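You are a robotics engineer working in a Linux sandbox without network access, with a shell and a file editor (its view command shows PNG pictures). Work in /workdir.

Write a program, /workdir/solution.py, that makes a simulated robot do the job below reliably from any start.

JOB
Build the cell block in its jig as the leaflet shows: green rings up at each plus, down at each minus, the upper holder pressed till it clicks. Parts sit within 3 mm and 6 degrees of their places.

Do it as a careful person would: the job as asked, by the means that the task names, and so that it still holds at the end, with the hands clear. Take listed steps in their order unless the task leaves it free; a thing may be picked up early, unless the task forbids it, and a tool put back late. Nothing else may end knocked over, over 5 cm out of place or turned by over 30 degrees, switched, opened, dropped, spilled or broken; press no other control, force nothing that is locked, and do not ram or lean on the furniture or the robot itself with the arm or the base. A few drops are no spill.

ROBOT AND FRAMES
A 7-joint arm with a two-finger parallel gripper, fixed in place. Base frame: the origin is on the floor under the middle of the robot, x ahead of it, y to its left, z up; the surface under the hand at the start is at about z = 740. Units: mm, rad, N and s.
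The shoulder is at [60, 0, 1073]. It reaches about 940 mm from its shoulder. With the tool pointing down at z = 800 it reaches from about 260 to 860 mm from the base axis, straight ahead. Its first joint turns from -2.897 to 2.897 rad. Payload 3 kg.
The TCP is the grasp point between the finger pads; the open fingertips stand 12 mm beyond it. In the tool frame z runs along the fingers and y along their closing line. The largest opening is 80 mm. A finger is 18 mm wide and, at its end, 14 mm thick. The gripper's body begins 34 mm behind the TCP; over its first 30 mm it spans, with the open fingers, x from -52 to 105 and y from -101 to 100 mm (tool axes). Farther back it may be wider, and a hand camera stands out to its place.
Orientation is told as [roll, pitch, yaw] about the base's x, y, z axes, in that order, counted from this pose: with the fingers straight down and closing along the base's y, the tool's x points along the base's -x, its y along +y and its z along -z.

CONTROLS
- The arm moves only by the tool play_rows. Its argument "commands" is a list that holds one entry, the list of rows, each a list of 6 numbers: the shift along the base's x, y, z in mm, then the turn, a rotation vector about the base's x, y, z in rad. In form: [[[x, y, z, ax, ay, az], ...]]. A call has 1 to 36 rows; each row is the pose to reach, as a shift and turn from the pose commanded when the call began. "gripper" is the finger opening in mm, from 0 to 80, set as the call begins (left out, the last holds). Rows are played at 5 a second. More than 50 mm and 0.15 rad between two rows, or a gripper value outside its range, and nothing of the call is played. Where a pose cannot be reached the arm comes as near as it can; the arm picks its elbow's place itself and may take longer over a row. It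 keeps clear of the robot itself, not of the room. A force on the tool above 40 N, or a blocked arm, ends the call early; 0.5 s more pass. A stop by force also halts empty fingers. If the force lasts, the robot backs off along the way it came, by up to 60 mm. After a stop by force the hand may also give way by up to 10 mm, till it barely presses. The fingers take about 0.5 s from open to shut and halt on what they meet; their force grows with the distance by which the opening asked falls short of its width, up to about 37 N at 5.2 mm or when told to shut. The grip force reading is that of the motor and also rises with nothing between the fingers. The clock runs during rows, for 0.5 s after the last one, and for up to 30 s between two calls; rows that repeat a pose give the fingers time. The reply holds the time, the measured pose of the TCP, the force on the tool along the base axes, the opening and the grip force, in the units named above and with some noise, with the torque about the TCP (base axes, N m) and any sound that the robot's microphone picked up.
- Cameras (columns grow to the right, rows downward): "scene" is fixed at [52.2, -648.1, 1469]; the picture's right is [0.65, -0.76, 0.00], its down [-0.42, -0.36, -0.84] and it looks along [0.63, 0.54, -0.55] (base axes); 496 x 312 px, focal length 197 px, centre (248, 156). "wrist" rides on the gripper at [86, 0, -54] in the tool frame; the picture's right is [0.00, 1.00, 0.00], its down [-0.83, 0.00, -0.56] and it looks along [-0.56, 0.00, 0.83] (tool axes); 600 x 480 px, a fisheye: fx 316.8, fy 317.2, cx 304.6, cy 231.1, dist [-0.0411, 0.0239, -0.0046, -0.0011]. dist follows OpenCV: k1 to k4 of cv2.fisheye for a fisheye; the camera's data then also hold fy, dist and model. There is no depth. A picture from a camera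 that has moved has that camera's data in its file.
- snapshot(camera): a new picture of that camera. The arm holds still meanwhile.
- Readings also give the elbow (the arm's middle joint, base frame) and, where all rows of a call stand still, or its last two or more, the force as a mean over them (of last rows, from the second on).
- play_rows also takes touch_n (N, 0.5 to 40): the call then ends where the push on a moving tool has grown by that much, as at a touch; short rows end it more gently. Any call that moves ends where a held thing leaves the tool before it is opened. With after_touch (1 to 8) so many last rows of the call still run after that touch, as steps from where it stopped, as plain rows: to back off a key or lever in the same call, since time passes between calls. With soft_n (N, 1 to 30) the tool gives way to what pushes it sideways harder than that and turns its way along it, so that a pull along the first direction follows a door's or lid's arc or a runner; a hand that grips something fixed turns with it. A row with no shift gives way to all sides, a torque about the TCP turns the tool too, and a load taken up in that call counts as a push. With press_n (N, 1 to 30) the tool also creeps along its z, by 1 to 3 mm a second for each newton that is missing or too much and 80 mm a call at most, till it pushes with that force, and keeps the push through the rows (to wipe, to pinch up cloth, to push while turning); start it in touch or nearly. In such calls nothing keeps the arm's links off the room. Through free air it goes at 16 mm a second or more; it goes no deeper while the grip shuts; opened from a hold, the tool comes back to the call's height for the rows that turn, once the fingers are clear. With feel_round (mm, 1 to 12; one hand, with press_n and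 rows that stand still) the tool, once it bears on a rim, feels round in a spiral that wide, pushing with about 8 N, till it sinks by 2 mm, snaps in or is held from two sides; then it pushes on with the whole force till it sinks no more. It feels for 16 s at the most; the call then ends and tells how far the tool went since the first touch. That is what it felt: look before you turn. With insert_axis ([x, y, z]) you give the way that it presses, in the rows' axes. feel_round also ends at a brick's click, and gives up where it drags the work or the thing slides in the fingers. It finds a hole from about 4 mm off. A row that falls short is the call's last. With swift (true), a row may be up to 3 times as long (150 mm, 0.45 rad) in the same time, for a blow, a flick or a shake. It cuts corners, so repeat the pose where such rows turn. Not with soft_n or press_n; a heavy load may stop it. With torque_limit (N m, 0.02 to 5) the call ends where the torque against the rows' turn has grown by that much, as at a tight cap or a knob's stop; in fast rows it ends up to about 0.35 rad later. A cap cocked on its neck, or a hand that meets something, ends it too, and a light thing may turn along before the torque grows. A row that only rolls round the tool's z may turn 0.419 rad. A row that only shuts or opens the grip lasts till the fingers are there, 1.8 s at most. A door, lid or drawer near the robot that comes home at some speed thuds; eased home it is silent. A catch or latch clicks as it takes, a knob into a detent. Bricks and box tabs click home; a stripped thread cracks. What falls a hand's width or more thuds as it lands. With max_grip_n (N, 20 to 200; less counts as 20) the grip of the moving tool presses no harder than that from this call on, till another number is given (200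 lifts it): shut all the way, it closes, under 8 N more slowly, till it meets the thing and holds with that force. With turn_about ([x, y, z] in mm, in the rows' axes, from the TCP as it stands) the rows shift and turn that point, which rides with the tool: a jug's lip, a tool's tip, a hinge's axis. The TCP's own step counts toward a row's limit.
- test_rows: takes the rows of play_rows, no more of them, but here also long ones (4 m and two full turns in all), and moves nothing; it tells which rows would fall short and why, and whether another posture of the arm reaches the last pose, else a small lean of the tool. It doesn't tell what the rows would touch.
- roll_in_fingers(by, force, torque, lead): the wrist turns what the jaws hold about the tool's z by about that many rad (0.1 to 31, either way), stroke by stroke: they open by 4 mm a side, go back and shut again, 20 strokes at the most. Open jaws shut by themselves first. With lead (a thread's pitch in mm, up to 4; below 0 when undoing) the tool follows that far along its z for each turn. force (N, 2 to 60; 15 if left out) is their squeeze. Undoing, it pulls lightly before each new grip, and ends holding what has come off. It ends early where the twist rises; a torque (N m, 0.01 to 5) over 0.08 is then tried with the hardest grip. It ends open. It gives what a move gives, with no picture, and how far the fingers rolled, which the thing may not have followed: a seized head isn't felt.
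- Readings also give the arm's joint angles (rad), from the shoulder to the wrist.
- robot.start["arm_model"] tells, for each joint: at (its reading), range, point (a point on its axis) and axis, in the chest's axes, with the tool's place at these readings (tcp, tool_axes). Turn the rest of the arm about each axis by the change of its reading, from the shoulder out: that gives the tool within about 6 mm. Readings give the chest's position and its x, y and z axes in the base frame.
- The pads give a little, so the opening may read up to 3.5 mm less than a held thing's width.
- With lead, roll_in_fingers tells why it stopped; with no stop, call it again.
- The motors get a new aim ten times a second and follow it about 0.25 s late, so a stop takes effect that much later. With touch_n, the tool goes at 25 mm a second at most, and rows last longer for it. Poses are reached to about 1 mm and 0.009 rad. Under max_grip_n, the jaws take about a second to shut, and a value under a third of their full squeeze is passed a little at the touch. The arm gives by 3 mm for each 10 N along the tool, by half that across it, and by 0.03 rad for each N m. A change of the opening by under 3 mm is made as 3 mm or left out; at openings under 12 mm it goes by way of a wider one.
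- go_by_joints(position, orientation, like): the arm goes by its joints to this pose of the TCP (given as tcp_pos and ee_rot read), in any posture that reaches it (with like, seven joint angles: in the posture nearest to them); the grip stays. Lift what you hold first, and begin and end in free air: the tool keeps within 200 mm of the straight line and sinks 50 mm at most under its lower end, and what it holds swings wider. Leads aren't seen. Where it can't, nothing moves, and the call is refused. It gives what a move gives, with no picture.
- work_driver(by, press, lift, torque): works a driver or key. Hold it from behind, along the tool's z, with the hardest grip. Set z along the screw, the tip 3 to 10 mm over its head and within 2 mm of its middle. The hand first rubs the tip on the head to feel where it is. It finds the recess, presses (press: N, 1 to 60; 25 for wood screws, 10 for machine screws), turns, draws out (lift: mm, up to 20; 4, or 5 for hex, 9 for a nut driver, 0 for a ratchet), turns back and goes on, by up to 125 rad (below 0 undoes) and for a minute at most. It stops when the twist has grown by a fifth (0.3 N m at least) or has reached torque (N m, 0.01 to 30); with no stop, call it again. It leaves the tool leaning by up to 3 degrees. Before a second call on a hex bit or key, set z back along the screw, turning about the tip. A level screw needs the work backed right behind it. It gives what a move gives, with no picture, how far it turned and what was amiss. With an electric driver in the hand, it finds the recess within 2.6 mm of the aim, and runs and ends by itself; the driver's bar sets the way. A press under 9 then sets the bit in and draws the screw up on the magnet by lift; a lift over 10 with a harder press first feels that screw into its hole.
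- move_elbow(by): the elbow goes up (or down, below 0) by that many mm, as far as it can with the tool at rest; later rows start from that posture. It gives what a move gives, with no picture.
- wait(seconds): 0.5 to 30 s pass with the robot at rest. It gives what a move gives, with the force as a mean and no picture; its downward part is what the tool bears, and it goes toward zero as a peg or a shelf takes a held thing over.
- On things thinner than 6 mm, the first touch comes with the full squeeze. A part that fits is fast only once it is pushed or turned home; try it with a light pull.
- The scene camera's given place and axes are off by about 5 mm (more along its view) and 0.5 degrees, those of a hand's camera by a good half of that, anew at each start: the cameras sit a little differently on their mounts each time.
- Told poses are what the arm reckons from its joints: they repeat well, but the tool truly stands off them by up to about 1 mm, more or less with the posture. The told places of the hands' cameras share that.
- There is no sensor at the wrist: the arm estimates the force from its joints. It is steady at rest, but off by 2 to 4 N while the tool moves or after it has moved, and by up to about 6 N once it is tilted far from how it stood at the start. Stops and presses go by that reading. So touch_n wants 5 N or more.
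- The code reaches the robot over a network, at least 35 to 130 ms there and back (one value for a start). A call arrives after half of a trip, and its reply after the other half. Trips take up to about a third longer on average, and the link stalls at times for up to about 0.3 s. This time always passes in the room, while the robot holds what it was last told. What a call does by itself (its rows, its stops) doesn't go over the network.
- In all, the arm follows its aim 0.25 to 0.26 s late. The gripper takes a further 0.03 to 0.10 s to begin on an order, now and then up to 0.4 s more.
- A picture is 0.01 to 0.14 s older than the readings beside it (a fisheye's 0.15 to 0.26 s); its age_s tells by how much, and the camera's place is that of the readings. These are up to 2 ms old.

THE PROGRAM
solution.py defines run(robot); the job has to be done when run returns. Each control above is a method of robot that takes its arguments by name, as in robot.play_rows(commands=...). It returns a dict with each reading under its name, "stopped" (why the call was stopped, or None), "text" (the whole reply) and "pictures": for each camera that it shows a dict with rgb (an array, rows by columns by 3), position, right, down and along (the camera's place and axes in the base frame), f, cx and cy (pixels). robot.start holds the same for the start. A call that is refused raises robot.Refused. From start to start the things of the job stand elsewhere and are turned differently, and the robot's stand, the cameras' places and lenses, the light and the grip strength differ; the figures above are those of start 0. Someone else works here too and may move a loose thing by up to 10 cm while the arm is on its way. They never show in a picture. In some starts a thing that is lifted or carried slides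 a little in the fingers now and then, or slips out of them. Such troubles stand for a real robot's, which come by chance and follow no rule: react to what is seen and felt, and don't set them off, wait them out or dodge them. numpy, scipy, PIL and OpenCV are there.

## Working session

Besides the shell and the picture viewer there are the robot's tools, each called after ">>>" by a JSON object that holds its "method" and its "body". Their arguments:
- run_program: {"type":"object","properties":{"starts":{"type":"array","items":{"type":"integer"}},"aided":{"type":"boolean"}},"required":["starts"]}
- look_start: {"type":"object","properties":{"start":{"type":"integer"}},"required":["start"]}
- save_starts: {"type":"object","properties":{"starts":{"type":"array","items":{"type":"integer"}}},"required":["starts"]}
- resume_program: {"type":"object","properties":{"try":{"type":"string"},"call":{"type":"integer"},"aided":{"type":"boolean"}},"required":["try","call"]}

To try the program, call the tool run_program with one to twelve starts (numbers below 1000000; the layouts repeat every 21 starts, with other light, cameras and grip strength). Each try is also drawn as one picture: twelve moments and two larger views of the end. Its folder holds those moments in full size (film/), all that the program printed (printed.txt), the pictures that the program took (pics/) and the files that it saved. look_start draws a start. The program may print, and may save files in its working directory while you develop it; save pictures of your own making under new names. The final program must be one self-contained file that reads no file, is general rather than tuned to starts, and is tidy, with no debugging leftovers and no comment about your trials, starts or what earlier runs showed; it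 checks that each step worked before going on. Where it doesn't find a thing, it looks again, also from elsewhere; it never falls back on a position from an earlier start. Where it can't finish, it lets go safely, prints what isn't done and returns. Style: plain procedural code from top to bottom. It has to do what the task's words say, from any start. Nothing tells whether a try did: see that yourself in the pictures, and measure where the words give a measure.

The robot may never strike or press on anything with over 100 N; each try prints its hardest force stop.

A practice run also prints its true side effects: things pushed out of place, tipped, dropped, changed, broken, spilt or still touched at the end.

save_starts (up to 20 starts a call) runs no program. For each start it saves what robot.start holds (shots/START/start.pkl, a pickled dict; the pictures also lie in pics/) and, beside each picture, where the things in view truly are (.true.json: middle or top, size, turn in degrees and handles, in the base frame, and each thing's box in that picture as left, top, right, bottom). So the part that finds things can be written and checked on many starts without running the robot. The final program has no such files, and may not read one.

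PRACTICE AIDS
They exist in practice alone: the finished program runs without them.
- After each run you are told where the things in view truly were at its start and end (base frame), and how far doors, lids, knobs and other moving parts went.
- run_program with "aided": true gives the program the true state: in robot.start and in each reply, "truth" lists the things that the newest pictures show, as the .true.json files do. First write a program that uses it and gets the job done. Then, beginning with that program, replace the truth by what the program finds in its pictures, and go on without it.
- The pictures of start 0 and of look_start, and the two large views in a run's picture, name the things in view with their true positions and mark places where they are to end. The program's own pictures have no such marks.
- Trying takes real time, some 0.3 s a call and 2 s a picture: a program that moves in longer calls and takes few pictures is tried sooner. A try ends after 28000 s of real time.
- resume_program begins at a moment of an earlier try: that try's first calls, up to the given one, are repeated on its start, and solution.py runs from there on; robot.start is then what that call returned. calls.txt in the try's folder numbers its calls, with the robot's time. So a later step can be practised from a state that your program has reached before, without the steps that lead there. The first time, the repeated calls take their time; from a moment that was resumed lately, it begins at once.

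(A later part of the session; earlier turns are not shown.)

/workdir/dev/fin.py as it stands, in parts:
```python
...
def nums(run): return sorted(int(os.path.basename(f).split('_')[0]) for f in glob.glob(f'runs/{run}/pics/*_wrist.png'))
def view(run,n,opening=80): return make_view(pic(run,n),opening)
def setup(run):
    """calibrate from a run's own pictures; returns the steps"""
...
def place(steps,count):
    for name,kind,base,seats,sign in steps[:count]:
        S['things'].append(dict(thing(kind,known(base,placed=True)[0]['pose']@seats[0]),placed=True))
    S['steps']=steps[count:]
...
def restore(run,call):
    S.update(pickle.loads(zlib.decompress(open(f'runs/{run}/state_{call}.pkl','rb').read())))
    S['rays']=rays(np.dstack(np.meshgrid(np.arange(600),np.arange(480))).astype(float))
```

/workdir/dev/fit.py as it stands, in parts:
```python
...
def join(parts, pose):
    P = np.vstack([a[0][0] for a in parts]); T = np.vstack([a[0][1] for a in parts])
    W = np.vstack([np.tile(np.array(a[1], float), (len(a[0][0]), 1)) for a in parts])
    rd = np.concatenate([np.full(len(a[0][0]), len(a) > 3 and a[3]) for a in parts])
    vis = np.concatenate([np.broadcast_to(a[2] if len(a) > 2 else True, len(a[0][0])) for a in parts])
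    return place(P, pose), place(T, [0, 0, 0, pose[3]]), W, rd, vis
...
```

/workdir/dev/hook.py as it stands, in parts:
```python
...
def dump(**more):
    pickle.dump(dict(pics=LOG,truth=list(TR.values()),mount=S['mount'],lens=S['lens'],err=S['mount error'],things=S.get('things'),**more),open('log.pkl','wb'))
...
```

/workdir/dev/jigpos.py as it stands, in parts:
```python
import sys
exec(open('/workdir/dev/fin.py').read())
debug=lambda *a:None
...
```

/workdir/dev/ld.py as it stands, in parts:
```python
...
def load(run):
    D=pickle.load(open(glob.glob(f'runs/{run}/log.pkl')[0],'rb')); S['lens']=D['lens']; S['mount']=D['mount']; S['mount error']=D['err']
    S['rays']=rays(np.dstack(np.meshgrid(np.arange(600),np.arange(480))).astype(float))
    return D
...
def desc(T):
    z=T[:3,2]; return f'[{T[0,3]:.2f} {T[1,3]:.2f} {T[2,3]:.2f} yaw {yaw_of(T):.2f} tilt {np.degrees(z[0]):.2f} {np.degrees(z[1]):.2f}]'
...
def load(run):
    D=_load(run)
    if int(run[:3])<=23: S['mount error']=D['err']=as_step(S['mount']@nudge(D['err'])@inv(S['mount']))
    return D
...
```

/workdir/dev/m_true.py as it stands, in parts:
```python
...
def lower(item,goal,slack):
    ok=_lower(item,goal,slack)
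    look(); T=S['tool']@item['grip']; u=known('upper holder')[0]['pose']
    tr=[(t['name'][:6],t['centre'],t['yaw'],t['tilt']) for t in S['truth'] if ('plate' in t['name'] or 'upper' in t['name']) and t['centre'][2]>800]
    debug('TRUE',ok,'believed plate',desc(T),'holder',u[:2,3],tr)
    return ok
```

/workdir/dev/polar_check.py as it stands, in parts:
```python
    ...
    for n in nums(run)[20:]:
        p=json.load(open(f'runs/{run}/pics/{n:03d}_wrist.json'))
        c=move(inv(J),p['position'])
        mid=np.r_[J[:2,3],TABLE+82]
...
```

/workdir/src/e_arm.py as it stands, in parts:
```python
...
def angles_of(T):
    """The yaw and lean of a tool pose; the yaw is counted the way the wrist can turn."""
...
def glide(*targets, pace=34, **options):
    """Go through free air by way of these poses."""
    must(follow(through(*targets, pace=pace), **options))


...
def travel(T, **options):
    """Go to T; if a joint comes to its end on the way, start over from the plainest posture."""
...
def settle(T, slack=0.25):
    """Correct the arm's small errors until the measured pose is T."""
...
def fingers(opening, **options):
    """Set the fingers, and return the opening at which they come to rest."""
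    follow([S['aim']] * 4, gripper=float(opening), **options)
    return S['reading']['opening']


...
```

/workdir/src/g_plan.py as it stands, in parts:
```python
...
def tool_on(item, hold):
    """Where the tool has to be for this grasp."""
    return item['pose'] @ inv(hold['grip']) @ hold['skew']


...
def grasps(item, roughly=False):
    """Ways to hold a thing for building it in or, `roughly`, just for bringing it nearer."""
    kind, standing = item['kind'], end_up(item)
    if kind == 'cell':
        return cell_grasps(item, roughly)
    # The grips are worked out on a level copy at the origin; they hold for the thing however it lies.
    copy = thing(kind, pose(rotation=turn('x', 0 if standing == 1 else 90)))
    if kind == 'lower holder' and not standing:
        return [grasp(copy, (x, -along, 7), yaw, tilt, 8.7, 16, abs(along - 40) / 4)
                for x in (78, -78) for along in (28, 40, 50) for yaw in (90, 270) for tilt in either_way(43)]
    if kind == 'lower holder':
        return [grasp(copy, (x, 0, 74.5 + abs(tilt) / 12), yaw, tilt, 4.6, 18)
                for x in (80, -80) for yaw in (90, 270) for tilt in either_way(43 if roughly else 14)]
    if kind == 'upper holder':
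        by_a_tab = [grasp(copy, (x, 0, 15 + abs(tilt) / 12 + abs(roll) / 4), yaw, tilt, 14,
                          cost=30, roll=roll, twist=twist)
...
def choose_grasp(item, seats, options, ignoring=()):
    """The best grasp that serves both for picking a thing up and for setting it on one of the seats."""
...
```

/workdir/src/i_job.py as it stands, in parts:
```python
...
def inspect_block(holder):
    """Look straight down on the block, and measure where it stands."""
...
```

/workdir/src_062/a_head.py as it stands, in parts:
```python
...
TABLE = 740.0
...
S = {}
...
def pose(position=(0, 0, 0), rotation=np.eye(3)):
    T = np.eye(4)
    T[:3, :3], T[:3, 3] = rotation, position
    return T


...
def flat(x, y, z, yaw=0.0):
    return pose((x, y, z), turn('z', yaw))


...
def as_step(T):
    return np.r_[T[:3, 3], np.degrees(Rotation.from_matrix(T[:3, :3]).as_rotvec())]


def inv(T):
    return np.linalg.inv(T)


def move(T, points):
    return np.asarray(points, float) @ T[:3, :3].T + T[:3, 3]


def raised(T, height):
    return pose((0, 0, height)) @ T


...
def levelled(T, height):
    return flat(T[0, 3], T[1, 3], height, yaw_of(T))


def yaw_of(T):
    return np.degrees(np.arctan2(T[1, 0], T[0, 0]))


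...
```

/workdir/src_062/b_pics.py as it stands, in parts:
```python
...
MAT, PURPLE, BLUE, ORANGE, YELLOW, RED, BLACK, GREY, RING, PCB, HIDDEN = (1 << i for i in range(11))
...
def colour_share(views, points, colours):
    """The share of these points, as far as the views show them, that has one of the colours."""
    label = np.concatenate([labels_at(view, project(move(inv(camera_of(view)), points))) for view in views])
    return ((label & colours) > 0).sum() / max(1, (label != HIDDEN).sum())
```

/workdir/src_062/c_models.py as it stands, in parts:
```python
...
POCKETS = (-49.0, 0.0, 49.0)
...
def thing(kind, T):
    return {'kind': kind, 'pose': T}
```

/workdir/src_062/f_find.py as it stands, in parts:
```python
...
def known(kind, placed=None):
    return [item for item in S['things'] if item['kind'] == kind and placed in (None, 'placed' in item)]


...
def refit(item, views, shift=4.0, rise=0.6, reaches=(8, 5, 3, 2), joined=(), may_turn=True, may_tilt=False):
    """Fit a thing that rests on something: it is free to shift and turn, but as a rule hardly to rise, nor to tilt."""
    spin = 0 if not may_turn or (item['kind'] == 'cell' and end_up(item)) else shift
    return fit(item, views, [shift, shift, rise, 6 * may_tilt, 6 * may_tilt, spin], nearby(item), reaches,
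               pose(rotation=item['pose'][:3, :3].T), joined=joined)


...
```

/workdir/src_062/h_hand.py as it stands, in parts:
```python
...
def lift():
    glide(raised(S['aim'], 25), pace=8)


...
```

View /workdir/runs/068_start135/pics/000_wrist.png

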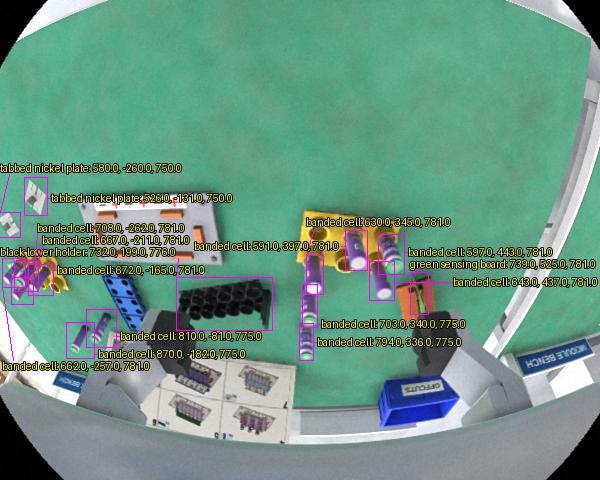

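View /workdir/runs/067_start135/film.png

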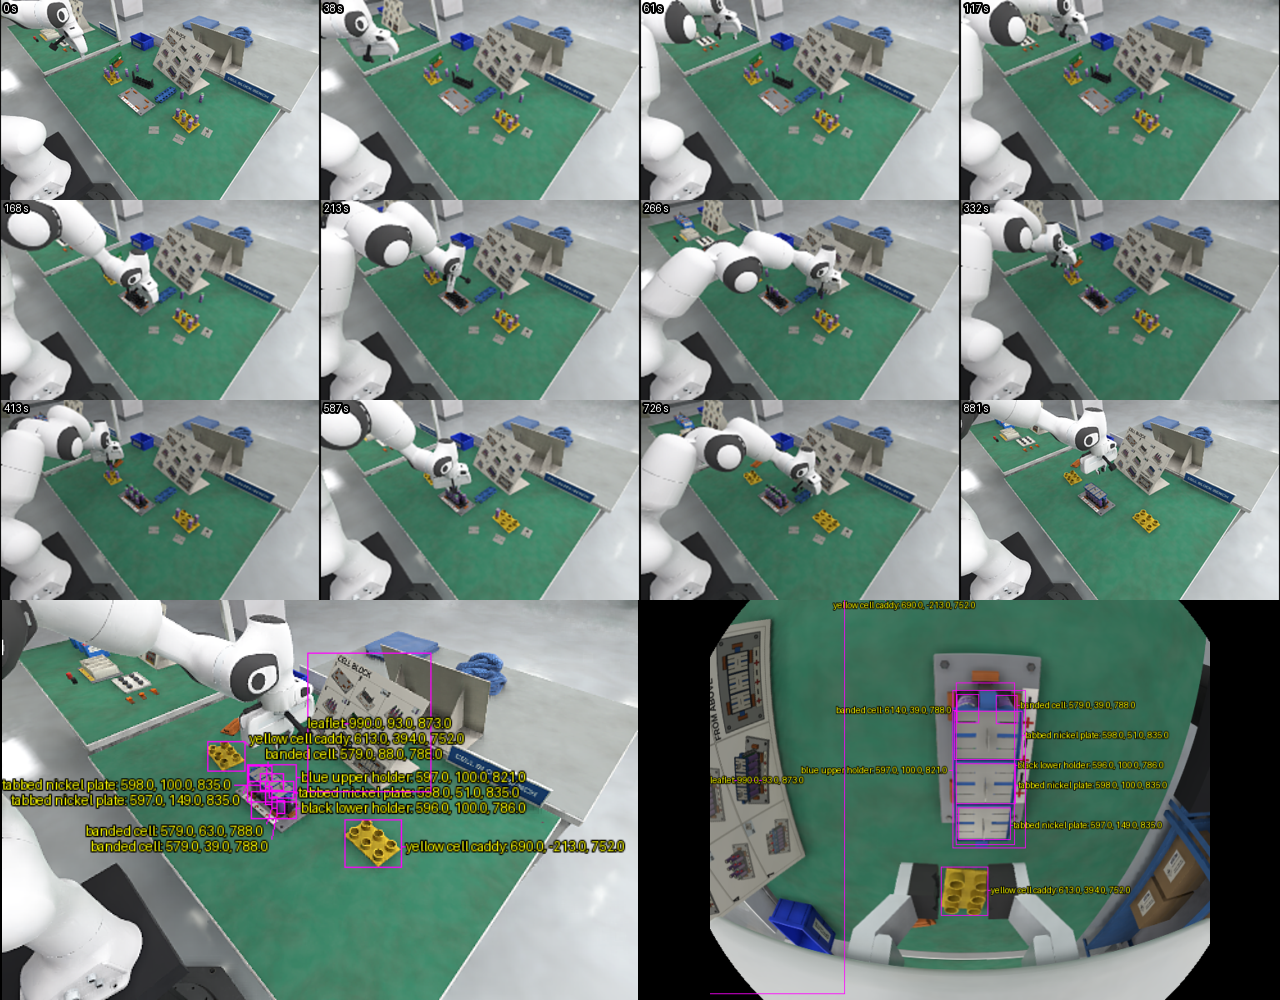

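```bash
cd /workdir && ls runs/067_start135/film && cat src/d_fit.py | sed -n 1,140p && cat dev/ld.py && cat dev/main.py && ls runs | awk -F_ '{print $1}' | uniq -c | tr '\n' ' '
```

```text
00_0s.png
01_38s.png
02_61s.png
03_117s.png
04_168s.png
05_213s.png
06_266s.png
07_332s.png
08_413s.png
09_587s.png
10_726s.png
11_881s.png

# ---------------------------------------------------------------- measuring poses

def first_hits(things, eye, directions):
    """Distance and colour of the first solid on each ray."""
    distance, colour = np.full(len(directions), np.inf), np.zeros(len(directions), int)
    for item in things:
        back = inv(item['pose'])
        o, d = move(back, eye), directions @ back[:3, :3].T
        for part in SHAPES[item['kind']]:
            along = d @ part['normals'].T + 1e-12
            t = (part['offsets'] - part['normals'] @ o) / along
            enter = np.where(along < 0, t, 0).max(1)
            hit = (enter < np.where(along > 0, t, np.inf).min(1)) & (enter < distance)
            distance[hit], colour[hit] = enter[hit], part['colour']
    return distance, colour


def outline(view, item, scene):
    """Points of a thing where its colour should meet another in this view, with the edge's normal."""
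    parts = SHAPES[item['kind']]
    edges = np.vstack([part['edges'] for part in parts])
    colour = np.concatenate([np.full(len(part['edges']), part['colour']) for part in parts])
    camera = camera_of(view)
    seen = inv(camera) @ item['pose']
    sight = inv(seen)[:3, 3] - edges[:, 0]
    keep = (sight * edges[:, 2]).sum(1) * (sight * edges[:, 3]).sum(1) < 0
    keep &= labels_at(view, project(move(seen, edges[:, 0]))) != HIDDEN
    if item['kind'] == 'jig':
        keep &= edges[:, 0, 2] > -1
    edges, colour, sight = edges[keep], colour[keep], sight[keep]
    points = edges[:, 0]
    pixels = project(move(seen, points))
    outward = np.cross(edges[:, 1], sight)
    outward *= np.sign((outward * (edges[:, 2] + edges[:, 3])).sum(1))[:, None]
    normals = unit(project(move(seen, points + 0.1 * edges[:, 1])) - pixels)[:, ::-1] * (1, -1)
    normals *= np.sign((normals * (project(move(seen, points + 0.1 * unit(outward))) - pixels)).sum(1))[:, None]
    probes = np.vstack([pixels + k * normals for k in (-1.5, 0.3, 2.5)])
    distance, met = first_hits(scene, camera[:3, 3], rays(probes) @ camera[:3, :3].T)
    distance, same = distance.reshape(3, -1), met.reshape(3, -1) == colour
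    keep = same[0] & ~same[1:].any(0) & (distance[1] > np.linalg.norm(sight, axis=1) - 3)
    return points[keep], pixels[keep], normals[keep], colour[keep]


def find_edges(view, pixels, normals, colour, reach):
    """How far out along each normal the colour really ends (pixels), and whether it does.

    Mere shading of the thing's own colour counts little.
    """
    s = np.arange(-reach - 3, reach + 3.01, 0.25)
    line = (pixels[:, None] + s[:, None] * normals[:, None]).astype(np.float32)
    beside = (normals[:, None, ::-1] * (1, -1)).astype(np.float32)
    rgb = sum(cv2.remap(view['rgb'], line + k * beside, None, cv2.INTER_CUBIC) for k in (-1, 0, 1)) / 3
    label = labels_at(view, line)
    inside = ((label & colour[:, None]) > 0).astype(float)
    own = unit((rgb * inside[..., None]).sum(1))[:, None] * np.where(colour == BLACK, 0, 0.85)[:, None, None]
    change = gaussian_filter1d(rgb, 2.5, axis=1, order=1) * 4
    slope = np.linalg.norm(change - unit(own) * (change * own).sum(2, keepdims=True), axis=2)
    inside = uniform_filter1d(inside, 7, axis=1)
    gate = np.clip(inside[:, 4:-20] - inside[:, 20:-4], 0, 1)
    peak = (slope[:, 12:-12] >= slope[:, 11:-13]) & (slope[:, 12:-12] >= slope[:, 13:-11])
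    merit = peak * gate * np.sqrt(slope[:, 12:-12]) * np.exp(-0.5 * (s[12:-12] / reach) ** 2)
    i, k = np.arange(len(pixels)), merit.argmax(1)
    a, b, c = (slope[i, k + 12 + j] for j in (-1, 0, 1))
    found = (merit[i, k] > 0) & (gate[i, k] > 0.4) & (b > 3) & (label[i, k + 24] != HIDDEN)
    return s[k + 12] + 0.125 * (a - c) / np.minimum(a - 2 * b + c, -1e-6), found


def fit(item, views, spread, others=(), reaches=(8, 5, 3, 2), pivot=np.eye(4), mount_spread=np.zeros(6), joined=()):
    """Fit a thing's outline to the views; returns its pose and the share of the outline that matches.

    The spreads say how far the pose (in the frame `pivot` of the thing) and the camera's mount may be off.
    The `joined` things move with it, and their outlines count too.
    """
    start, spreads = item['pose'] @ pivot, np.r_[spread, mount_spread]
    free, x, mount, share = np.flatnonzero(spreads), np.zeros(12), S['mount error'], 0.0
    group = [item, *joined]
    others = [other for other in others if not any(other is member for member in group)]
    offsets = [inv(item['pose']) @ member['pose'] for member in group]

    def placed(x):
        S['mount error'] = mount + x[6:]
        return start @ nudge(x[:6]) @ inv(pivot)

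    for reach in reaches:
        matches, expected = [], 0
        moved = [thing(member['kind'], placed(x) @ offset) for member, offset in zip(group, offsets)]
        for view, (member, offset) in product(views, zip(moved, offsets)):
            points, pixels, normals, colour = outline(view, member, moved + others)
            expected += len(points)
            if len(points):
                out, ok = find_edges(view, pixels, normals, colour, reach)
                matches.append((view, move(offset, points[ok]), (pixels + out[:, None] * normals)[ok], normals[ok]))
        count = sum(len(match[1]) for match in matches)
        if count < 8:
            return item['pose'], 0.0

        def errors(x):
            T = placed(x)
            return np.concatenate([((project(move(inv(camera_of(view)) @ T, points)) - pixels) * normals).sum(1)
                                   for view, points, pixels, normals in matches])

        for _ in range(5):
            e = errors(x)
            J = np.array([(errors(x + 0.01 * np.eye(12)[k]) - e) / 0.01 for k in free]).T
            w = min(1, 30 * len(views) / count) / 0.3 ** 2 / (1 + (e / (0.25 * reach)) ** 2)
            prior = 1 / spreads[free] ** 2
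            x[free] -= np.linalg.solve(J.T @ (w[:, None] * J) + np.diag(prior), J.T @ (w * e) + prior * x[free])
        share = (abs(errors(x)) < 1.2).sum() / expected
    return placed(x), share


# ---------------------------------------------------------------- searching

GRID = 2.0


def plan_view(views, middle, half, z):
    """The level z as the views agree on it: a function from colours to a map of their share."""
    x, y = np.meshgrid(*(m + np.arange(-half, half + 1, GRID) for m in middle[:2]))
    points = np.dstack([x, y, np.full_like(x, z)])
    shares = {}
    for view in views:
        camera = camera_of(view)
        down = (camera[2, 3] - z) / np.linalg.norm(points - camera[:3, 3], axis=2)
        near = down > 0.45
        label = labels_at(view, project(move(inv(camera), points[near])))
        for colour in np.unique(label[label != HIDDEN]):
            shares.setdefault(colour, np.zeros(x.shape, np.float32))[near] += (label == colour) * down[near] ** 3
    total = sum(shares.values()) + np.full(x.shape, 0.01, np.float32)
    return points, lambda colours: sum(share for colour, share in shares.items() if colour & colours) / total


def stencil(shapes, yaw, size):
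    """A mask of these outlines, turned by yaw, with weights that add up to one."""
    mask = np.zeros((4 * size, 4 * size), np.uint8)
    for shape, value in shapes:
        corners = shape['outline'] @ turn('z', yaw)[:2, :2].T * 4 / GRID + 2 * size - 0.5
        cv2.fillConvexPoly(mask, np.rint(corners).astype(np.int32), value)
    mask = cv2.resize(mask.astype(np.float32), (size, size), interpolation=cv2.INTER_AREA)
import glob, pickle, sys, os
os.chdir('/workdir')
for f in sorted(glob.glob('/workdir/src/*.py')): exec(compile(open(f).read(), f, 'exec'), globals())
PAL={MAT:(60,110,60),PURPLE:(200,0,200),BLUE:(255,80,0),ORANGE:(0,140,255),YELLOW:(0,255,255),RED:(0,0,255),BLACK:(0,0,0),GREY:(200,200,200),PCB:(0,255,0),RING:(200,255,150),HIDDEN:(90,60,60)}
def paint(l):
    o=np.zeros(l.shape+(3,),np.uint8)
    for k,c in PAL.items(): o[l==k]=c
    return o
def tile(ims, cols, path='dev/a.png'):
    ims=[i if i.ndim==3 else np.dstack([i]*3) for i in ims]
    h = max(i.shape[0] for i in ims); w = max(i.shape[1] for i in ims)
    ims = [np.pad(i, ((0, h - i.shape[0]), (0, w - i.shape[1]), (0, 0))) for i in ims]
    while len(ims) % cols: ims.append(np.zeros_like(ims[0]))
    cv2.imwrite(path, np.vstack([np.hstack(ims[i:i + cols]) for i in range(0, len(ims), cols)]))
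import time, json
def startpic(s):
    d=pickle.load(open(f'shots/{s}/start.pkl','rb'))
    return d
def toolof(r): return pose(r['tcp_pos'], Rotation.from_euler('xyz', r['ee_rot']).as_matrix() @ FINGERS_DOWN)
def begin(s):
    d=startpic(s); learn_camera(d['pictures']['wrist'], toolof(d)); return d
TRUTH=pickle.load(open('dev/truth.pkl','rb'))
def overlay(view,items,others=(),sc=3,pad=15,g=.8,reach=2,crop=None):
    O=[outline(view,it,list(items)+list(others)) for it in items]
    uv=np.vstack([o[1] for o in O])
    if not len(uv): return np.zeros((5,5,3),np.uint8)
    x0,y0=np.maximum(uv.min(0)-pad,0).astype(int); x1,y1=np.minimum(uv.max(0)+pad,[600,480]).astype(int)
    if crop: x0,y0,x1,y1=crop
    im=(255*np.clip(view['rgb'][y0:y1,x0:x1,::-1]/255.,0,1)**g).astype(np.uint8)
    im=cv2.resize(im,None,fx=sc,fy=sc,interpolation=cv2.INTER_CUBIC)
    for P,px,n,c in O:
        if not len(P): continue
        out,ok=find_edges(view,px,n,c,reach)
        for (u,v),o,k in zip(px,out,ok):
            cv2.circle(im,(int(((u-x0+.5)*sc-.5)*16),int(((v-y0+.5)*sc-.5)*16)),16,(0,0,255) if k and abs(o)<.6 else (0,255,255) if k else (255,255,0),-1,cv2.LINE_AA,4)
    return im
np.set_printoptions(precision=2,suppress=True,linewidth=170)
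def survey_of(s,run='008'):
    begin(s); L,T=pickle.load(open(f'runs/{run}_start{s}/views.pkl','rb'))
    return [make_view(p,p.get('opening',80)) for t,p in L],T
def load(run):
    D=pickle.load(open(glob.glob(f'runs/{run}/log.pkl')[0],'rb')); S['lens']=D['lens']; S['mount']=D['mount']; S['mount error']=D['err']
    S['rays']=rays(np.dstack(np.meshgrid(np.arange(600),np.arange(480))).astype(float))
    return D
def views_of(D,idx=None):
    return [make_view(D['pics'][i],D['pics'][i]['opening']) for i in (range(len(D['pics'])) if idx is None else idx)]
def desc(T):
    z=T[:3,2]; return f'[{T[0,3]:.2f} {T[1,3]:.2f} {T[2,3]:.2f} yaw {yaw_of(T):.2f} tilt {np.degrees(z[0]):.2f} {np.degrees(z[1]):.2f}]'
def debug(*a): print(*a)
_load=load
def load(run):
    D=_load(run)
    if int(run[:3])<=23: S['mount error']=D['err']=as_step(S['mount']@nudge(D['err'])@inv(S['mount']))
    return D
def recal(D,spread=(0.1,0.05,0.1,.7,.7,.7)):
    V=views_of(D,range(1,6)); j=[t for t in D['things'] if t['kind']=='jig'][0]
    S['mount error']=np.r_[camera_shift(V),0,0,0]
    return fit(thing('jig',flat(*j['pose'][:2,3],748.2,yaw_of(j['pose']))),V,[8,8,.2,.15,.15,3],reaches=(8,5,3,2,2),mount_spread=np.array(spread))
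def raw(D,i):
    return np.clip(balance(D['pics'][i]['rgb'].astype(np.float32))[...,::-1],0,255).astype(np.uint8)
def closeup(D,idx,point,half=90,sc=2,n=1):
    V=views_of(D,idx); out=[]
    for v in best_views(V,np.array(point,float),n):
        u,w=project(move(inv(camera_of(v)),point)).astype(int); im=np.pad(np.clip(v['rgb'][...,::-1],0,255).astype(np.uint8),((half,half),(half,half),(0,0)))
        out.append(cv2.resize(im[w:w+2*half,u:u+2*half],None,fx=sc,fy=sc,interpolation=cv2.INTER_CUBIC))
    return out
def last(D,n=11): return range(len(D['pics'])-n,len(D['pics']))
_run, _prepare = run, prepare
def prepare(robot):
    if RESUME:
        restore(robot); S.setdefault('heard',set()); S.setdefault('tried',[]); return S['steps']
    return _prepare(Proxy(robot))
def run(robot):
    import sys, io
    out=sys.stdout; log=open('full.txt','w')
    class Tee:
        def write(s,t):
            log.write(t); log.flush()
        def flush(s): pass
    sys.stdout=Tee()
    try: _run(robot); debug('END', S['reading']['t'])
    finally:
        sys.stdout=out; dump()
        lines=open('full.txt').read().split('\n')
        print('\n'.join(l[:150] for l in lines if l and not l.startswith(('[','chest','stopped in')))[-500:])
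      1 002       1 003       1 004       1 005       1 006       6 007       4 008       6 009       2 010       4 011       1 012       1 013       1 014       1 015       1 016       1 017       4 018       1 019       6 020       1 021       1 022      12 023       1 024       1 025      12 026       1 027       1 028       1 029       1 030      12 031      12 032       1 033       1 034       1 035       1 036       8 037       1 038       1 039       1 040       1 041       1 042       1 043       1 044      12 045       1 046       1 047       1 048       1 049       1 050       1 051       1 052       1 053       1 054       1 055       1 056       1 057       1 058       1 059      12 060       1 061      12 062      12 063       1 064       1 065       1 066      12 067       1 068 
```

```bash
cd /workdir && cat > dev/offs.py <<'EOF'
import sys
exec(open('/workdir/dev/fin.py').read())
debug=lambda *a:None
def inspections(run):
    J=S['jig']['pose']; out=[]
    for n in nums(run)[20:]:
        p=json.load(open(f'runs/{run}/pics/{n:03d}_wrist.json'))
        c=move(inv(J),p['position']); mid=np.r_[J[:2,3],TABLE+82]
        if abs(np.linalg.norm(np.array(p['position'])-mid)-170)<5 and abs(abs(c[0])-72)<8 and abs(c[1])<8: out.append(n)
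    return out
def measure(run):
    S.pop('gain',None); steps=setup(run); J0=S['jig']['pose']; N=inspections(run); line=[]
    place(steps,14); base=list(S['things'])
    lower=known('lower holder')[0]
    last=None
    for n in N:
        v=view(run,n)
        pts=move(J0,[(u,w,76) for u in np.linspace(-70,70,30) for w in np.linspace(-28,28,12)])
        if colour_share([v],pts,BLUE)<0.12 and colour_share([v],pts,RING)>0.05: first=n
        else: last=n
    v=view(run,first)
    J,_=refit(S['jig'],[v],1.0,0.3,(5,3,2),may_turn=False)
    T,s=refit(lower,[v],1.0,0.5,(6,4,3,2),known('cell'))
    line.append('cells %s'%(inv(J)@T)[:2,3].round(1))
    up=thing('upper holder',lower['pose']@flat(0,0,62.6)); S['things'].append(up)
    v=view(run,last)
    plates=[thing('plate',up['pose']@flat(u,0,11.7)) for u in POCKETS]
    up['pose'],s=refit(up,[v],1.5,0.5,(6,4,3,2))
    J,_=refit(S['jig'],[v],1.0,0.3,(5,3,2),may_turn=False)
    U=inv(J)@up['pose']
    line.append('upper %s yaw %.1f tilt %s'%(U[:2,3].round(1),yaw_of(U),np.degrees(U[:2,2]).round(1)))
    line.append('jig %s'%(inv(J0)@J)[:2,3].round(1))
    ve=view(run,nums(run)[-1],12)
    for u in POCKETS:
        p=thing('plate',levelled(up['pose'],up['pose'][2,3])@flat(u,0,11.7))
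        T,s=refit(p,[v],1.5,0.5,(4,3,2))
        line.append('%s(%.1f)'%(((inv(J)@T)[:2,3]-(u,0)).round(1),s))
    print(run,' | '.join(line),flush=True)
for b in sys.argv[1:]:
    for run in sorted(os.path.basename(d) for d in glob.glob(f'runs/{b}_start*')):
        try: measure(run)
        except Exception as e: print(run,'ERR',repr(e)[:80])
EOF
(python dev/offs.py 067 063 > dev/o0.txt 2>&1 & python dev/offs.py 062 060 > dev/o1.txt 2>&1; wait); cat dev/o0.txt dev/o1.txt
```

```text
067_start124 cells [-0.8 -0.8] | upper [-1.   0.2] yaw 0.1 tilt [ 0. -0.] | jig [0.1 0.2] | [-2.   0.4](1.0) | [-1.3  0.8](0.9) | [-1.   0.2](0.0)
067_start125 cells [-0.5  0.6] | upper [-0.8  1.5] yaw 0.1 tilt [-0. -0.] | jig [-0.1  0.1] | [-2.   1.6](0.9) | [-1.1  1.6](0.9) | [-0.8  1.6](0.0)
067_start126 cells [-0.9  0.2] | upper [-1.2  0.4] yaw 0.1 tilt [-0.  0.] | jig [0.5 0. ] | [-2.4 -0.3](0.9) | [-1.5  0.1](0.9) | [-1.2  0.5](0.0)
067_start127 cells [-0.3  0.8] | upper [-0.2  0.9] yaw -0.2 tilt [0. 0.] | jig [0.4 0.2] | [-1.   1.8](0.9) | [-0.1  1. ](0.9) | [-0.2  0.7](0.0)
067_start128 cells [0.5 0.4] | upper [-0.1  1.1] yaw 0.1 tilt [ 0. -0.] | jig [0.3 0.5] | [-0.7  1.3](0.7) | [-0.2  1.8](0.9) | [-0.   1.2](0.0)
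067_start129 cells [ 0.7 -0.7] | upper [ 0.3 -0.2] yaw 0.6 tilt [-0. -0.] | jig [-0.1  0.1] | [ 0.3 -0.7](0.0) | [ 0.3 -0.2](0.0) | [0.3 0.3](0.0)
067_start130 cells [-0.3 -0.7] | upper [-0.3 -0.8] yaw 0.4 tilt [-0. -0.] | jig [0.  0.1] | [-0.3 -1.1](0.0) | [-0.3 -0.8](0.0) | [-0.3 -0.5](0.0)
067_start131 cells [0.3 0.9] | upper [-0.   1.5] yaw 0.1 tilt [-0.  0.] | jig [0.8 0.4] | [-0.1  1.4](0.0) | [-0.4  0.9](1.0) | [-0.1  1.6](0.0)
067_start132 cells [-0.1 -0.8] | upper [-0.5 -0.8] yaw -0.1 tilt [-0. -0.] | jig [0.3 0.2] | [-1.8 -0.9](0.9) | [-1.  -1.5](0.9) | [-0.5 -0.9](0.0)
067_start133 cells [-0.7  0.5] | upper [0.1 0.3] yaw 0.2 tilt [-0.  0.] | jig [0.4 0.2] | [-1.1  0.5](0.9) | [-0.2  0.8](0.9) | [0.1 0.5](0.0)
067_start134 cells [0.5 0.9] | upper [0.3 0.5] yaw 0.2 tilt [ 0. -0.] | jig [-0.2  0.1] | [-0.8  0.9](0.9) | [0.2 1.2](0.9) | [0.3 0.7](0.0)
067_start135 cells [-0.4  0.8] | upper [-0.8  2.3] yaw 0.0 tilt [ 0. -0.] | jig [0.3 0.4] | [-0.7  2.3](0.0) | [-0.9  3. ](0.9) | [-0.7  2.4](0.0)
063_start100 cells [-0.7 -0.6] | upper [-0.9 -1.7] yaw 0.1 tilt [ 0. -0.] | jig [-0.   0.1] | [-0.9 -1.4](0.6) | [-1.2 -1.2](0.9) | [-0.9 -1.6](0.0)
063_start101 cells [-0.3 -0.4] | upper [ 0.3 -0.7] yaw 0.2 tilt [0. 0.] | jig [-0.2  0.2] | [-0.8 -0.4](0.9) | [-0.1 -0.5](0.9) | [ 0.3 -0.5](0.0)
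063_start102 cells [-0.6  0.1] | upper [-1.   0.6] yaw -0.1 tilt [-0.  0.] | jig [0.3 0.2] | [-2.3  0.1](0.9) | [-1.6  0.3](0.9) | [-1.   0.6](0.0)
063_start103 cells [-0.2  0.8] | upper [0.  1.4] yaw 0.2 tilt [0. 0.] | jig [0.3 0.3] | [-0.7  1.5](0.9) | [-0.  2.](0.9) | [0.  1.5](0.0)
063_start104 cells [-0.4 -0.3] | upper [-0.8  1.5] yaw -0.8 tilt [-0.  0.] | jig [-0.2  0.2] | [-1.8  1.8](0.9) | [-1.3  1.2](0.9) | [-0.8  0.8](0.0)
063_start117 cells [0.9 0. ] | upper [0.2 1.2] yaw 0.1 tilt [0. 0.] | jig [ 0.1 -0. ] | [0.2 1.1](0.0) | [-0.2  1.5](1.0) | [0.2 1.3](0.0)
063_start118 cells [-0.8  0.7] | upper [-0.9  2. ] yaw -0.1 tilt [0. 0.] | jig [0.2 0.3] | [-1.8  2.6](0.9) | [-1.2  2.6](0.9) | [-0.9  1.9](0.0)
063_start119 cells [ 0.9 -0.2] | upper [0.5 0.4] yaw -0.0 tilt [0. 0.] | jig [0.5 0. ] | [0.5 0.4](0.0) | [0.5 0.4](0.0) | [0.5 0.4](0.0)
063_start120 cells [0.6 0.6] | upper [ 0.3 -0. ] yaw -0.0 tilt [0. 0.] | jig [0.1 0.2] | [ 0.3 -0. ](0.0) | [ 0.3 -0. ](0.0) | [ 0.3 -0.1](0.0)
063_start121 ERR UnboundLocalError("cannot access local variable 'first' where it is not associat
063_start122 ERR UnboundLocalError("cannot access local variable 'first' where it is not associat
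063_start123 cells [0.2 0.1] | upper [-0.1  0.5] yaw 0.0 tilt [ 0. -0.] | jig [ 0.2 -0.1] | [-0.   0.5](0.0) | [-0.5 -0. ](0.9) | [-0.   0.5](0.0)
062_start105 cells [-0.9 -0.5] | upper [-1.  -0.1] yaw -0.2 tilt [-0.  0.] | jig [0.  0.3] | [-2.  -0.4](0.9) | [-1.4 -0.7](0.9) | [-1.  -0.3](0.0)
062_start106 cells [ 0.5 -0.3] | upper [0.1 0.7] yaw 0.1 tilt [-0. -0.] | jig [0.5 0. ] | [0.1 0.6](0.0) | [0.1 0.7](0.0) | [0.  0.1](0.9)
062_start107 cells [ 0.9 -0.1] | upper [0.3 1.1] yaw 0.1 tilt [ 0. -0.] | jig [0.2 0.1] | [0.4 1.1](0.0) | [0.4 1.1](0.0) | [0.4 1.2](0.0)
062_start108 cells [-0.8  0.4] | upper [-1.5  0.1] yaw -0.6 tilt [0. 0.] | jig [ 0.4 -0.1] | [-2.2  1.2](0.9) | [-1.6  0.8](0.9) | [-1.5 -0.5](0.0)
062_start109 cells [ 0.3 -0.2] | upper [-0.2 -0. ] yaw -0.2 tilt [-0. -0.] | jig [0.3 0.2] | [-1.   0.7](0.9) | [-0.2  0.6](0.9) | [-0.2 -0.2](0.0)
062_start110 cells [-0.4 -0.6] | upper [ 0.1 -0.3] yaw 0.3 tilt [-0. -0.] | jig [0.1 0.2] | [ 0.1 -0.6](0.0) | [-0.1 -1. ](0.9) | [ 0.1 -0.1](0.0)
062_start111 cells [ 0.3 -0.7] | upper [ 0.2 -0.7] yaw -0.1 tilt [-0.  0.] | jig [0.1 0.3] | [-0.9 -0.3](0.9) | [-0.5 -1.4](0.9) | [ 0.2 -0.7](0.0)
062_start112 cells [ 0.4 -0.4] | upper [0.2 0.2] yaw -0.2 tilt [-0.  0.] | jig [0.3 0.3] | [-1.1 -0.1](0.9) | [-0.4 -0.4](1.0) | [0.2 0. ](0.0)
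062_start113 cells [ 0.6 -0.2] | upper [-0.9 -0. ] yaw 0.2 tilt [-0. -0.] | jig [0.1 0.1] | [-1.6 -0.3](0.7) | [-1.   0.6](1.0) | [-0.9  0.2](0.0)
062_start114 cells [-0.8 -0.6] | upper [-0.6  0.5] yaw -0.1 tilt [-0.  0.] | jig [-0.1  0.3] | [-0.6  0.7](0.0) | [-0.6  0.6](0.0) | [-0.6  0.4](0.0)
062_start115 cells [0.5 0.4] | upper [0.1 1.7] yaw -0.1 tilt [-0.  0.] | jig [0.4 0.2] | [-0.4  1.5](0.8) | [0.1 1.7](0.0) | [0.1 1.6](0.0)
062_start116 cells [0.7 0.3] | upper [0.2 1.5] yaw 0.3 tilt [-0.  0.] | jig [ 0.1 -0.1] | [0.2 1.3](0.0) | [0.2 1.5](0.0) | [0.2 1.7](0.0)
060_start88 cells [ 0.6 -0.7] | upper [ 0.4 -0.1] yaw -0.1 tilt [0. 0.] | jig [0.  0.1] | [ 0.4 -0. ](0.0) | [ 0.1 -0.5](0.9) | [ 0.4 -0.2](0.0)
060_start89 cells [-0.   0.3] | upper [-0.2  0.7] yaw -0.1 tilt [-0. -0.] | jig [0.3 0.1] | [-1.1  1.2](0.9) | [-0.3  1. ](0.9) | [-0.2  0.6](0.0)
060_start90 cells [ 0.6 -0.1] | upper [0.  1.2] yaw 0.2 tilt [ 0. -0.] | jig [0.1 0.1] | [0.  1.1](0.0) | [-0.2  0.7](1.0) | [0.  1.4](0.0)
060_start91 cells [0.3 0.6] | upper [0.1 0.6] yaw -0.3 tilt [ 0. -0.] | jig [-0.   0.4] | [-0.9  1. ](0.9) | [-0.1  0.2](0.9) | [0.1 0.3](0.0)
060_start92 cells [ 0.4 -0.1] | upper [-0.   0.1] yaw 0.2 tilt [ 0. -0.] | jig [-0.3 -0.1] | [-0.  -0.1](0.0) | [-0.2  0.2](0.9) | [-0.   0.3](0.0)
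060_start93 cells [ 0.6 -0.6] | upper [0.1 0.2] yaw 0.0 tilt [0. 0.] | jig [ 0.2 -0. ] | [0.1 0.2](0.0) | [0.1 0.2](0.0) | [0.1 0.2](0.0)
060_start94 cells [ 0.8 -0.4] | upper [0.2 0.3] yaw 0.1 tilt [-0.  0.] | jig [-0.2  0.3] | [0.2 0.1](0.0) | [0.2 0.2](0.0) | [0.2 0.4](0.0)
060_start95 cells [0.6 0.7] | upper [0.3 0.8] yaw 0.2 tilt [ 0. -0.] | jig [-0.   0.3] | [0.3 0.6](0.0) | [-0.2  1.4](0.9) | [0.3 1. ](0.0)
060_start96 cells [-1.   0.7] | upper [-1.4  0.7] yaw 0.1 tilt [-0.  0.] | jig [0.3 0.2] | [-1.8  0.9](0.9) | [-1.4  1.2](1.0) | [-1.4  0.8](0.0)
060_start97 ERR UnboundLocalError("cannot access local variable 'first' where it is not associat
060_start98 cells [0.3 0.8] | upper [-0.2  0.9] yaw 0.0 tilt [-0.  0.] | jig [0.6 0.2] | [-0.2  0.9](0.0) | [-0.2  0.9](0.0) | [-0.2  0.9](0.0)
060_start99 ERR UnboundLocalError("cannot access local variable 'first' where it is not associat
```

```bash
cd /workdir && for r in 062_start115 062_start116 060_start90 062_start107 062_start111 062_start113; do echo "== $r"; awk '/STEP upper holder/{f=1} /STEP nickel plate 1/{f=0} f' runs/$r/full.txt | grep -E "down|resting|press|placed|base|settled" | cut -c1-130 | tail -14; done
```

```text
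== 062_start115
[406 p81] base [-0.04  0.04  1.28  0.    0.   -0.1 ] 0.76
[416 p84] base [-0.33  0.22  0.46  0.    0.    0.  ] 0.75
[421 p84] settled [-0.18 -0.17 -0.36 -0.2  -0.01  0.09] [1.8, -0.5, -0.7]
[422 p84] down [-0.99 -0.96 -2.15  0.2  -0.12 -0.03] [0.9, 1.8, 7.8]
[426 p85] resting [1.2  0.26 3.96] 0.88
[429 p85] press 3 [1.38 0.37 3.31] [2.8, 0.3, 0.0]
[430 p85] press 1 [1.38 0.27 3.21] [1.2, -0.1, 4.1]
[431 p85] press -1 [1.28 0.27 3.01] [2.0, 0.2, 7.6]
[432 p85] press -3 [1.18 0.27 2.91] [3.1, 0.6, 11.3]
[433 p85] press -5 [0.78 0.17 0.91] [3.4, 0.6, 10.2]
[436 p86] placed [1.16 0.46 0.56] [0.   0.   0.17] 0.91
== 062_start116
[446 p86] base [0.12 0.13 1.08 0.   0.   0.03] 0.79
[457 p89] base [ 0.   -0.46  0.48  0.    0.   -0.  ] 0.74
[462 p89] settled [ 0.14 -0.18  0.   -0.08 -0.01 -0.22] [-0.2, 0.1, 0.2]
[463 p89] down [-1.27 -1.   -4.39  0.21  0.1  -0.22] [0.9, 1.2, 1.4]
[467 p90] resting [0.46 0.35 5.44] 0.92
[470 p90] press 3 [0.54 0.2  5.54] [-0.8, 0.3, 5.5]
[471 p90] press 1 [0.64 0.2  5.54] [-2.5, 0.1, 10.1]
[472 p90] press -1 [0.64 0.3  5.44] [-1.9, -1.2, 14.0]
[473 p90] press -3 [0.54 0.1  4.74] [-2.0, 0.2, 17.1]
[474 p90] press -5 [0.64 0.1  0.84] [-0.7, 1.0, 13.7]
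[477 p91] placed [0.87 0.47 0.46] [0.   0.   0.27] 0.98
== 060_start90
[416 p94] base [-0.3  -0.01  0.42  0.    0.    0.02] 0.77
[427 p97] base [ 0.35 -0.3   0.6   0.    0.   -0.  ] 0.78
[430 p97] settled [ 0.01  0.1   0.19  0.08 -0.17 -0.02] [0.7, 0.7, -2.4]
[431 p97] down [-1.39 -0.65 -4.41  0.37 -0.06 -0.14] [-0.8, 1.8, -0.9]
[435 p98] resting [ 0.11 -0.01  4.27] 0.94
[442 p98] press 3 [-0.21  0.13  5.42] [-1.7, 0.5, 3.4]
[443 p98] press 1 [-0.01  0.23  5.32] [-4.4, -0.1, 9.3]
[444 p98] press -1 [0.19 0.23 5.22] [-5.1, -0.5, 11.4]
[445 p98] press -3 [0.49 0.33 4.82] [-3.9, 0.9, 14.5]
[446 p98] press -5 [0.89 0.03 4.22] [-4.5, 0.9, 17.9]
[447 p98] press -7 [0.99 0.33 0.72] [0.5, 0.4, -0.7]
[450 p99] placed [ 1.22  0.07 -0.26] [0.   0.   0.39] 0.91
== 062_start107
[460 p94] settled [ 0.21 -0.21  0.61 -0.02  0.12 -0.31] [-1.8, 1.5, 1.0]
[461 p94] down [-0.41 -0.91 -8.49 -0.02  0.    0.2 ] [-0.3, -0.7, 3.4]
[463 p95] base [ 0.43 -0.52  0.39  0.    0.   -0.  ] 0.61
[469 p95] settled [ 0.01 -0.76  0.23 -0.06 -0.03  0.12] [-1.6, 0.8, 0.4]
[470 p95] down [ 0.3  -0.77 -8.57 -0.06 -0.03  0.12] [-2.8, 2.8, 1.9]
[472 p96] base [ 0.38 -0.59  0.47  0.    0.   -0.  ] 0.6
[474 p96] settled [-0.04  0.21 -0.09 -0.04 -0.05  0.12] [-0.2, -0.6, 1.3]
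[475 p96] down [-1.74 -0.49 -3.89  0.25  0.06 -0.05] [-1.8, 3.2, 11.6]
[479 p97] resting [-0.6   0.17  4.81] 0.93
[484 p97] press 3 [-0.42 -0.04  5.06] [-2.8, -0.9, 5.5]
[485 p97] press 1 [-0.22  0.06  5.06] [-4.4, -1.6, 8.2]
[486 p97] press -1 [ 0.08 -0.04  4.56] [-4.7, -2.4, 12.2]
[487 p97] press -3 [0.88 0.16 0.96] [-3.2, -1.7, 9.5]
[490 p98] placed [0.81 0.41 0.42] [0.  0.  0.1] 0.94
== 062_start111
[450 p105] base [0.19 0.05 0.55 0.   0.   0.05] 0.77
[464 p108] base [-0.5  -0.3   0.98  0.    0.   -0.  ] 0.76
[470 p108] settled [ 0.9   0.15  0.85  0.1  -0.04 -0.03] [-0.8, 0.2, 2.4]
[471 p108] down [ 0.35 -0.47 -4.95  0.38 -0.27 -0.03] [0.1, 0.2, 4.4]
[475 p109] resting [-0.02  0.61  5.83] 0.95
[479 p109] press 3 [0.5  0.82 5.98] [-1.1, -1.5, 7.6]
[480 p109] press 1 [0.7  0.72 5.98] [-2.6, 1.0, 11.4]
[481 p109] press -1 [0.6  0.72 5.68] [-0.5, 2.3, 13.9]
[482 p109] press -3 [0.5  0.72 5.08] [-1.4, 1.9, 17.6]
[483 p109] press -5 [0.5  0.72 4.68] [-1.7, 3.6, 19.6]
[484 p109] press -7 [0.4  0.52 0.78] [0.0, 2.2, 15.7]
[487 p110] placed [-0.15  0.31  0.73] [ 0.    0.   -0.03] 0.95
== 062_start113
[432 p95] base [0.19 0.22 0.43 0.   0.   0.12] 0.73
[457 p100] base [-0.34 -0.23  0.35  0.    0.   -0.  ] 0.7
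[461 p100] settled [-0.13 -0.2   0.09 -0.06 -0.03 -0.17] [0.8, 0.6, -1.3]
[462 p100] down [-2.23 -1.09 -4.71  0.29  0.49 -0.17] [-0.7, -0.2, 0.1]
[466 p101] resting [ 1.14 -0.98  5.59] 0.63
[473 p101] press 3 [ 1.26 -0.76  5.92] [-3.3, -0.4, 8.6]
[474 p101] press 1 [ 1.16 -0.76  5.62] [-1.9, -1.6, 10.9]
[475 p101] press -1 [ 0.86 -0.76  4.92] [-1.8, -3.8, 13.3]
[476 p101] press -3 [ 0.76 -0.86  4.42] [-0.5, -3.3, 16.1]
[477 p101] press -5 [ 0.76 -0.76  3.92] [-0.3, -5.5, 18.9]
[478 p101] press -7 [ 0.26 -0.76  0.22] [1.2, -6.8, 14.8]
[481 p102] placed [-0.19  1.9  -0.1 ] [0.   0.   0.11] 0.84
```

```bash
cd /workdir && cat dev/mk.py dev/hook.py dev/m_one.py dev/m_rebuilt.py dev/ed.py; ls runs/062_start115 | head -40; grep -n "STEP\|check" runs/062_start115/full.txt | tail -12
```

```text
import sys,glob,base64,zlib
"""mk.py main.py [run call]"""
s=''.join(open(f).read() for f in sorted(glob.glob('/workdir/src/*.py')))+open('/workdir/dev/hook.py').read()
if len(sys.argv)>2:
    d=open(glob.glob(f'/workdir/runs/{sys.argv[2]}/state_{sys.argv[3]}.pkl')[0],'rb').read()
    s+=f'RESUME=({sys.argv[3]},{base64.b64encode(d)!r})\n'
    s+=f'OLD={int(sys.argv[2][:3])<=23}\n'
open('/workdir/solution.py','w').write(s+open(sys.argv[1]).read())

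# ---- development hooks
import pickle, time, base64, zlib
LOG=[]; TR={}; CALLS=[0]; RESUME=None; OLD=False
_make_view=make_view
def make_view(picture, opening):
    v=_make_view(picture, opening); q=dict(picture); q['opening']=opening; q['call']=CALLS[0]
    q['things']=pickle.loads(pickle.dumps(S.get('things',[]))); q.pop('truth',None); LOG.append(q); v['n']=len(LOG)-1
    return v
def debug(*a):
    if a[0] is not None: print(f'[{CALLS[0]} p{len(LOG)-1}]',*a)
class Proxy:
    def __init__(s,r): s.r=r
    def __getattr__(s,k):
        f=getattr(s.r,k)
        if k not in ('play_rows','snapshot','wait','go_by_joints','move_elbow','test_rows'): return f
        def g(**kw):
            r=f(**kw); CALLS[0]+=1
            for t in r.get('truth',[]): TR[(t['name'],tuple(t['centre']))]=t
            S['truth']=r.get('truth',S.get('truth'))
            snd={q:r[q] for q in r if 'sound' in q or 'heard' in q}
            if (r.get('stopped') and 'as much as was asked' not in r['stopped']) or any(snd.values()) or 'click' in r['text'] or 'thud' in r['text']: debug('>>',str(r['stopped'])[:60],snd,r['tcp_pos'])
            return r
        return g
def dump(**more):
    pickle.dump(dict(pics=LOG,truth=list(TR.values()),mount=S['mount'],lens=S['lens'],err=S['mount error'],things=S.get('things'),**more),open('log.pkl','wb'))
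def checkpoint(tag='',steps=None):
    if steps is not None: S['steps']=steps
    open(f'state_{CALLS[0]}.pkl','wb').write(zlib.compress(pickle.dumps({k:v for k,v in S.items() if k not in('robot','rays','clouds','survey')}|{'survey':[dict(v,rgb=None) for v in S['survey']]}))); debug('CHECKPOINT',tag)
def restore(robot):
    S.update(pickle.loads(zlib.decompress(base64.b64decode(RESUME[1])))); CALLS[0]=RESUME[0]
    if OLD: S['mount error']=as_step(S['mount']@nudge(S['mount error'])@inv(S['mount']))
    S['robot']=Proxy(robot); S['rays']=rays(np.dstack(np.meshgrid(np.arange(600),np.arange(480))).astype(float))
np.set_printoptions(precision=2,suppress=True,linewidth=170)
def desc(T):
    z=T[:3,2]; return f'[{T[0,3]:.2f} {T[1,3]:.2f} {T[2,3]:.2f} yaw {yaw_of(T):.2f} tilt {np.degrees(z[0]):.2f} {np.degrees(z[1]):.2f}]'
_run, _prepare = run, prepare
def prepare(robot):
    if RESUME:
        restore(robot); S.setdefault('heard',set()); S.setdefault('tried',[]); return S['steps']
    return _prepare(Proxy(robot))
def run(robot):
    import sys, io
    out=sys.stdout; log=open('full.txt','w')
    class Tee:
        def write(s,t):
            log.write(t); log.flush()
        def flush(s): pass
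    sys.stdout=Tee()
    try: _run(robot); debug('END', S['reading']['t'])
    finally:
        sys.stdout=out; dump()
        lines=open('full.txt').read().split('\n')
        print('\n'.join(l[:150] for l in lines if l and not l.startswith(('[','chest','stopped in')))[-500:])
NSTEPS=1
_prep1=prepare
def prepare(robot):
    return _prep1(robot)[:NSTEPS]
NSTEPS=1
_prep0=prepare
_run=run
def prepare(robot):
    restore(robot); note(robot.start); S['aim']=S['tool']; S['held']=None
    if STOCK: clear_hand(); take_stock()
    return S['steps'][:NSTEPS]
def run(robot):
    import sys
    out=sys.stdout; log=open('full.txt','w')
    class Tee:
        def write(s,t):
            log.write(t); log.flush()
        def flush(s): pass
    sys.stdout=Tee()
    try: _run(robot); debug('END', S['reading']['t'])
    finally:
        sys.stdout=out; dump()
        lines=open('full.txt').read().split('\n')
        print('\n'.join(l[:150] for l in lines if l and not l.startswith(('[','chest','stopped in')))[-500:])
STOCK=False
def sub(p, a, b, count=1):
    p='/workdir/src/'+p; s=open(p).read(); assert a in s, (p,a); open(p,'w').write(s.replace(a,b,count))
def cut(p, a, b, new=''):
    p='/workdir/src/'+p; s=open(p).read(); i=s.index(a); j=s.index(b,i) if b else len(s); open(p,'w').write(s[:i]+new+s[j:])
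A,B,C,Dd,Ee,F,G,H,I='a_head.py b_pics.py c_models.py d_fit.py e_arm.py f_find.py g_plan.py h_hand.py i_job.py'.split()
calls.txt
film
film.png
full.txt
log.pkl
pics
printed.txt
solution.py
state_113.pkl
state_134.pkl
state_152.pkl
state_174.pkl
state_198.pkl
state_219.pkl
state_239.pkl
state_260.pkl
state_28.pkl
state_288.pkl
state_364.pkl
state_404.pkl
state_436.pkl
state_462.pkl
state_481.pkl
state_50.pkl
state_69.pkl
state_90.pkl
76:[152 p38] STEP plus cell in the near row, column 5
88:[174 p42] STEP minus cell in the far row, column 2
102:[198 p46] STEP minus cell in the far row, column 4
114:[219 p50] STEP minus cell in the far row, column 6
126:[239 p54] STEP minus cell in the near row, column 2
138:[260 p58] STEP minus cell in the near row, column 4
154:[288 p63] STEP minus cell in the near row, column 6
190:[364 p73] STEP board
208:[404 p80] STEP upper holder
228:[436 p86] STEP nickel plate 1
241:[462 p91] STEP nickel plate 2
254:[481 p96] STEP nickel plate 3
```

```bash
cd /workdir && cp -r src src_067 && cat > dev/m_centre.py <<'EOF'
exec(open('/workdir/dev/main.py').read()) if False else None
_run, _prepare = run, prepare
def tr():
    return [(t['name'][:11],t['centre']) for t in (S.get('truth') or []) if 'holder' in t['name']]
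def offs(holder,tag):
    v=inspect_block(holder); U=inv(S['jig']['pose'])@holder['pose']
    low=known('lower holder')[0]; T,s=refit(low,[v],1.5,0.3,(4,3,2),may_turn=False)
    debug(tag,'upper',desc(U),'lower',(inv(S['jig']['pose'])@T)[:2,3],round(s,2),tr()); return U[1,3]
def shift_block(holder,by):
    hold=choose_grasp(holder,[holder['pose']],grasps(holder))
    T=tool_on(holder,hold); debug('hold',angles_of(T),hold['opening'])
    travel(raised(T,30),gripper=hold['opening'])
    settle(raised(T,30),0.4); glide(T,pace=5,touch_n=12)
    debug('at',(S['tool']-T)[:3,3],S['reading']['contact_force'])
    w=fingers(0,max_grip_n=20); debug('gripped',w,(S['tool']-T)[:3,3],S['reading']['contact_force'])
    G=pose(S['jig']['pose'][:3,1]*by)@T
    for k in range(3):
        S['aim']=S['aim']; glide(pose((G-S['tool'])[:3,3]*(1,1,0))@S['aim'])
        debug('shift',(S['tool']-T)[:3,3],(S['aim']-T)[:3,3],as_step(inv(T)@S['tool'])[3:],S['reading']['contact_force'])
    fingers(hold['opening']); lift()
def run(robot):
    restore(robot); S.setdefault('tried',[])
    holder=known('upper holder',placed=True)[0]
    off=offs(holder,'before')
    shift_block(holder,-off); off=offs(holder,'after 1')
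    shift_block(holder,-off-2); off=offs(holder,'after 2 (aim -2)')
    shift_block(holder,-off+2); off=offs(holder,'after 3 (aim +2)')
    shift_block(holder,-off); off=offs(holder,'after 4 (aim 0)')
    dump()
EOF
python dev/mk.py dev/m_centre.py 062_start115 436
```

```text
(no output)
```

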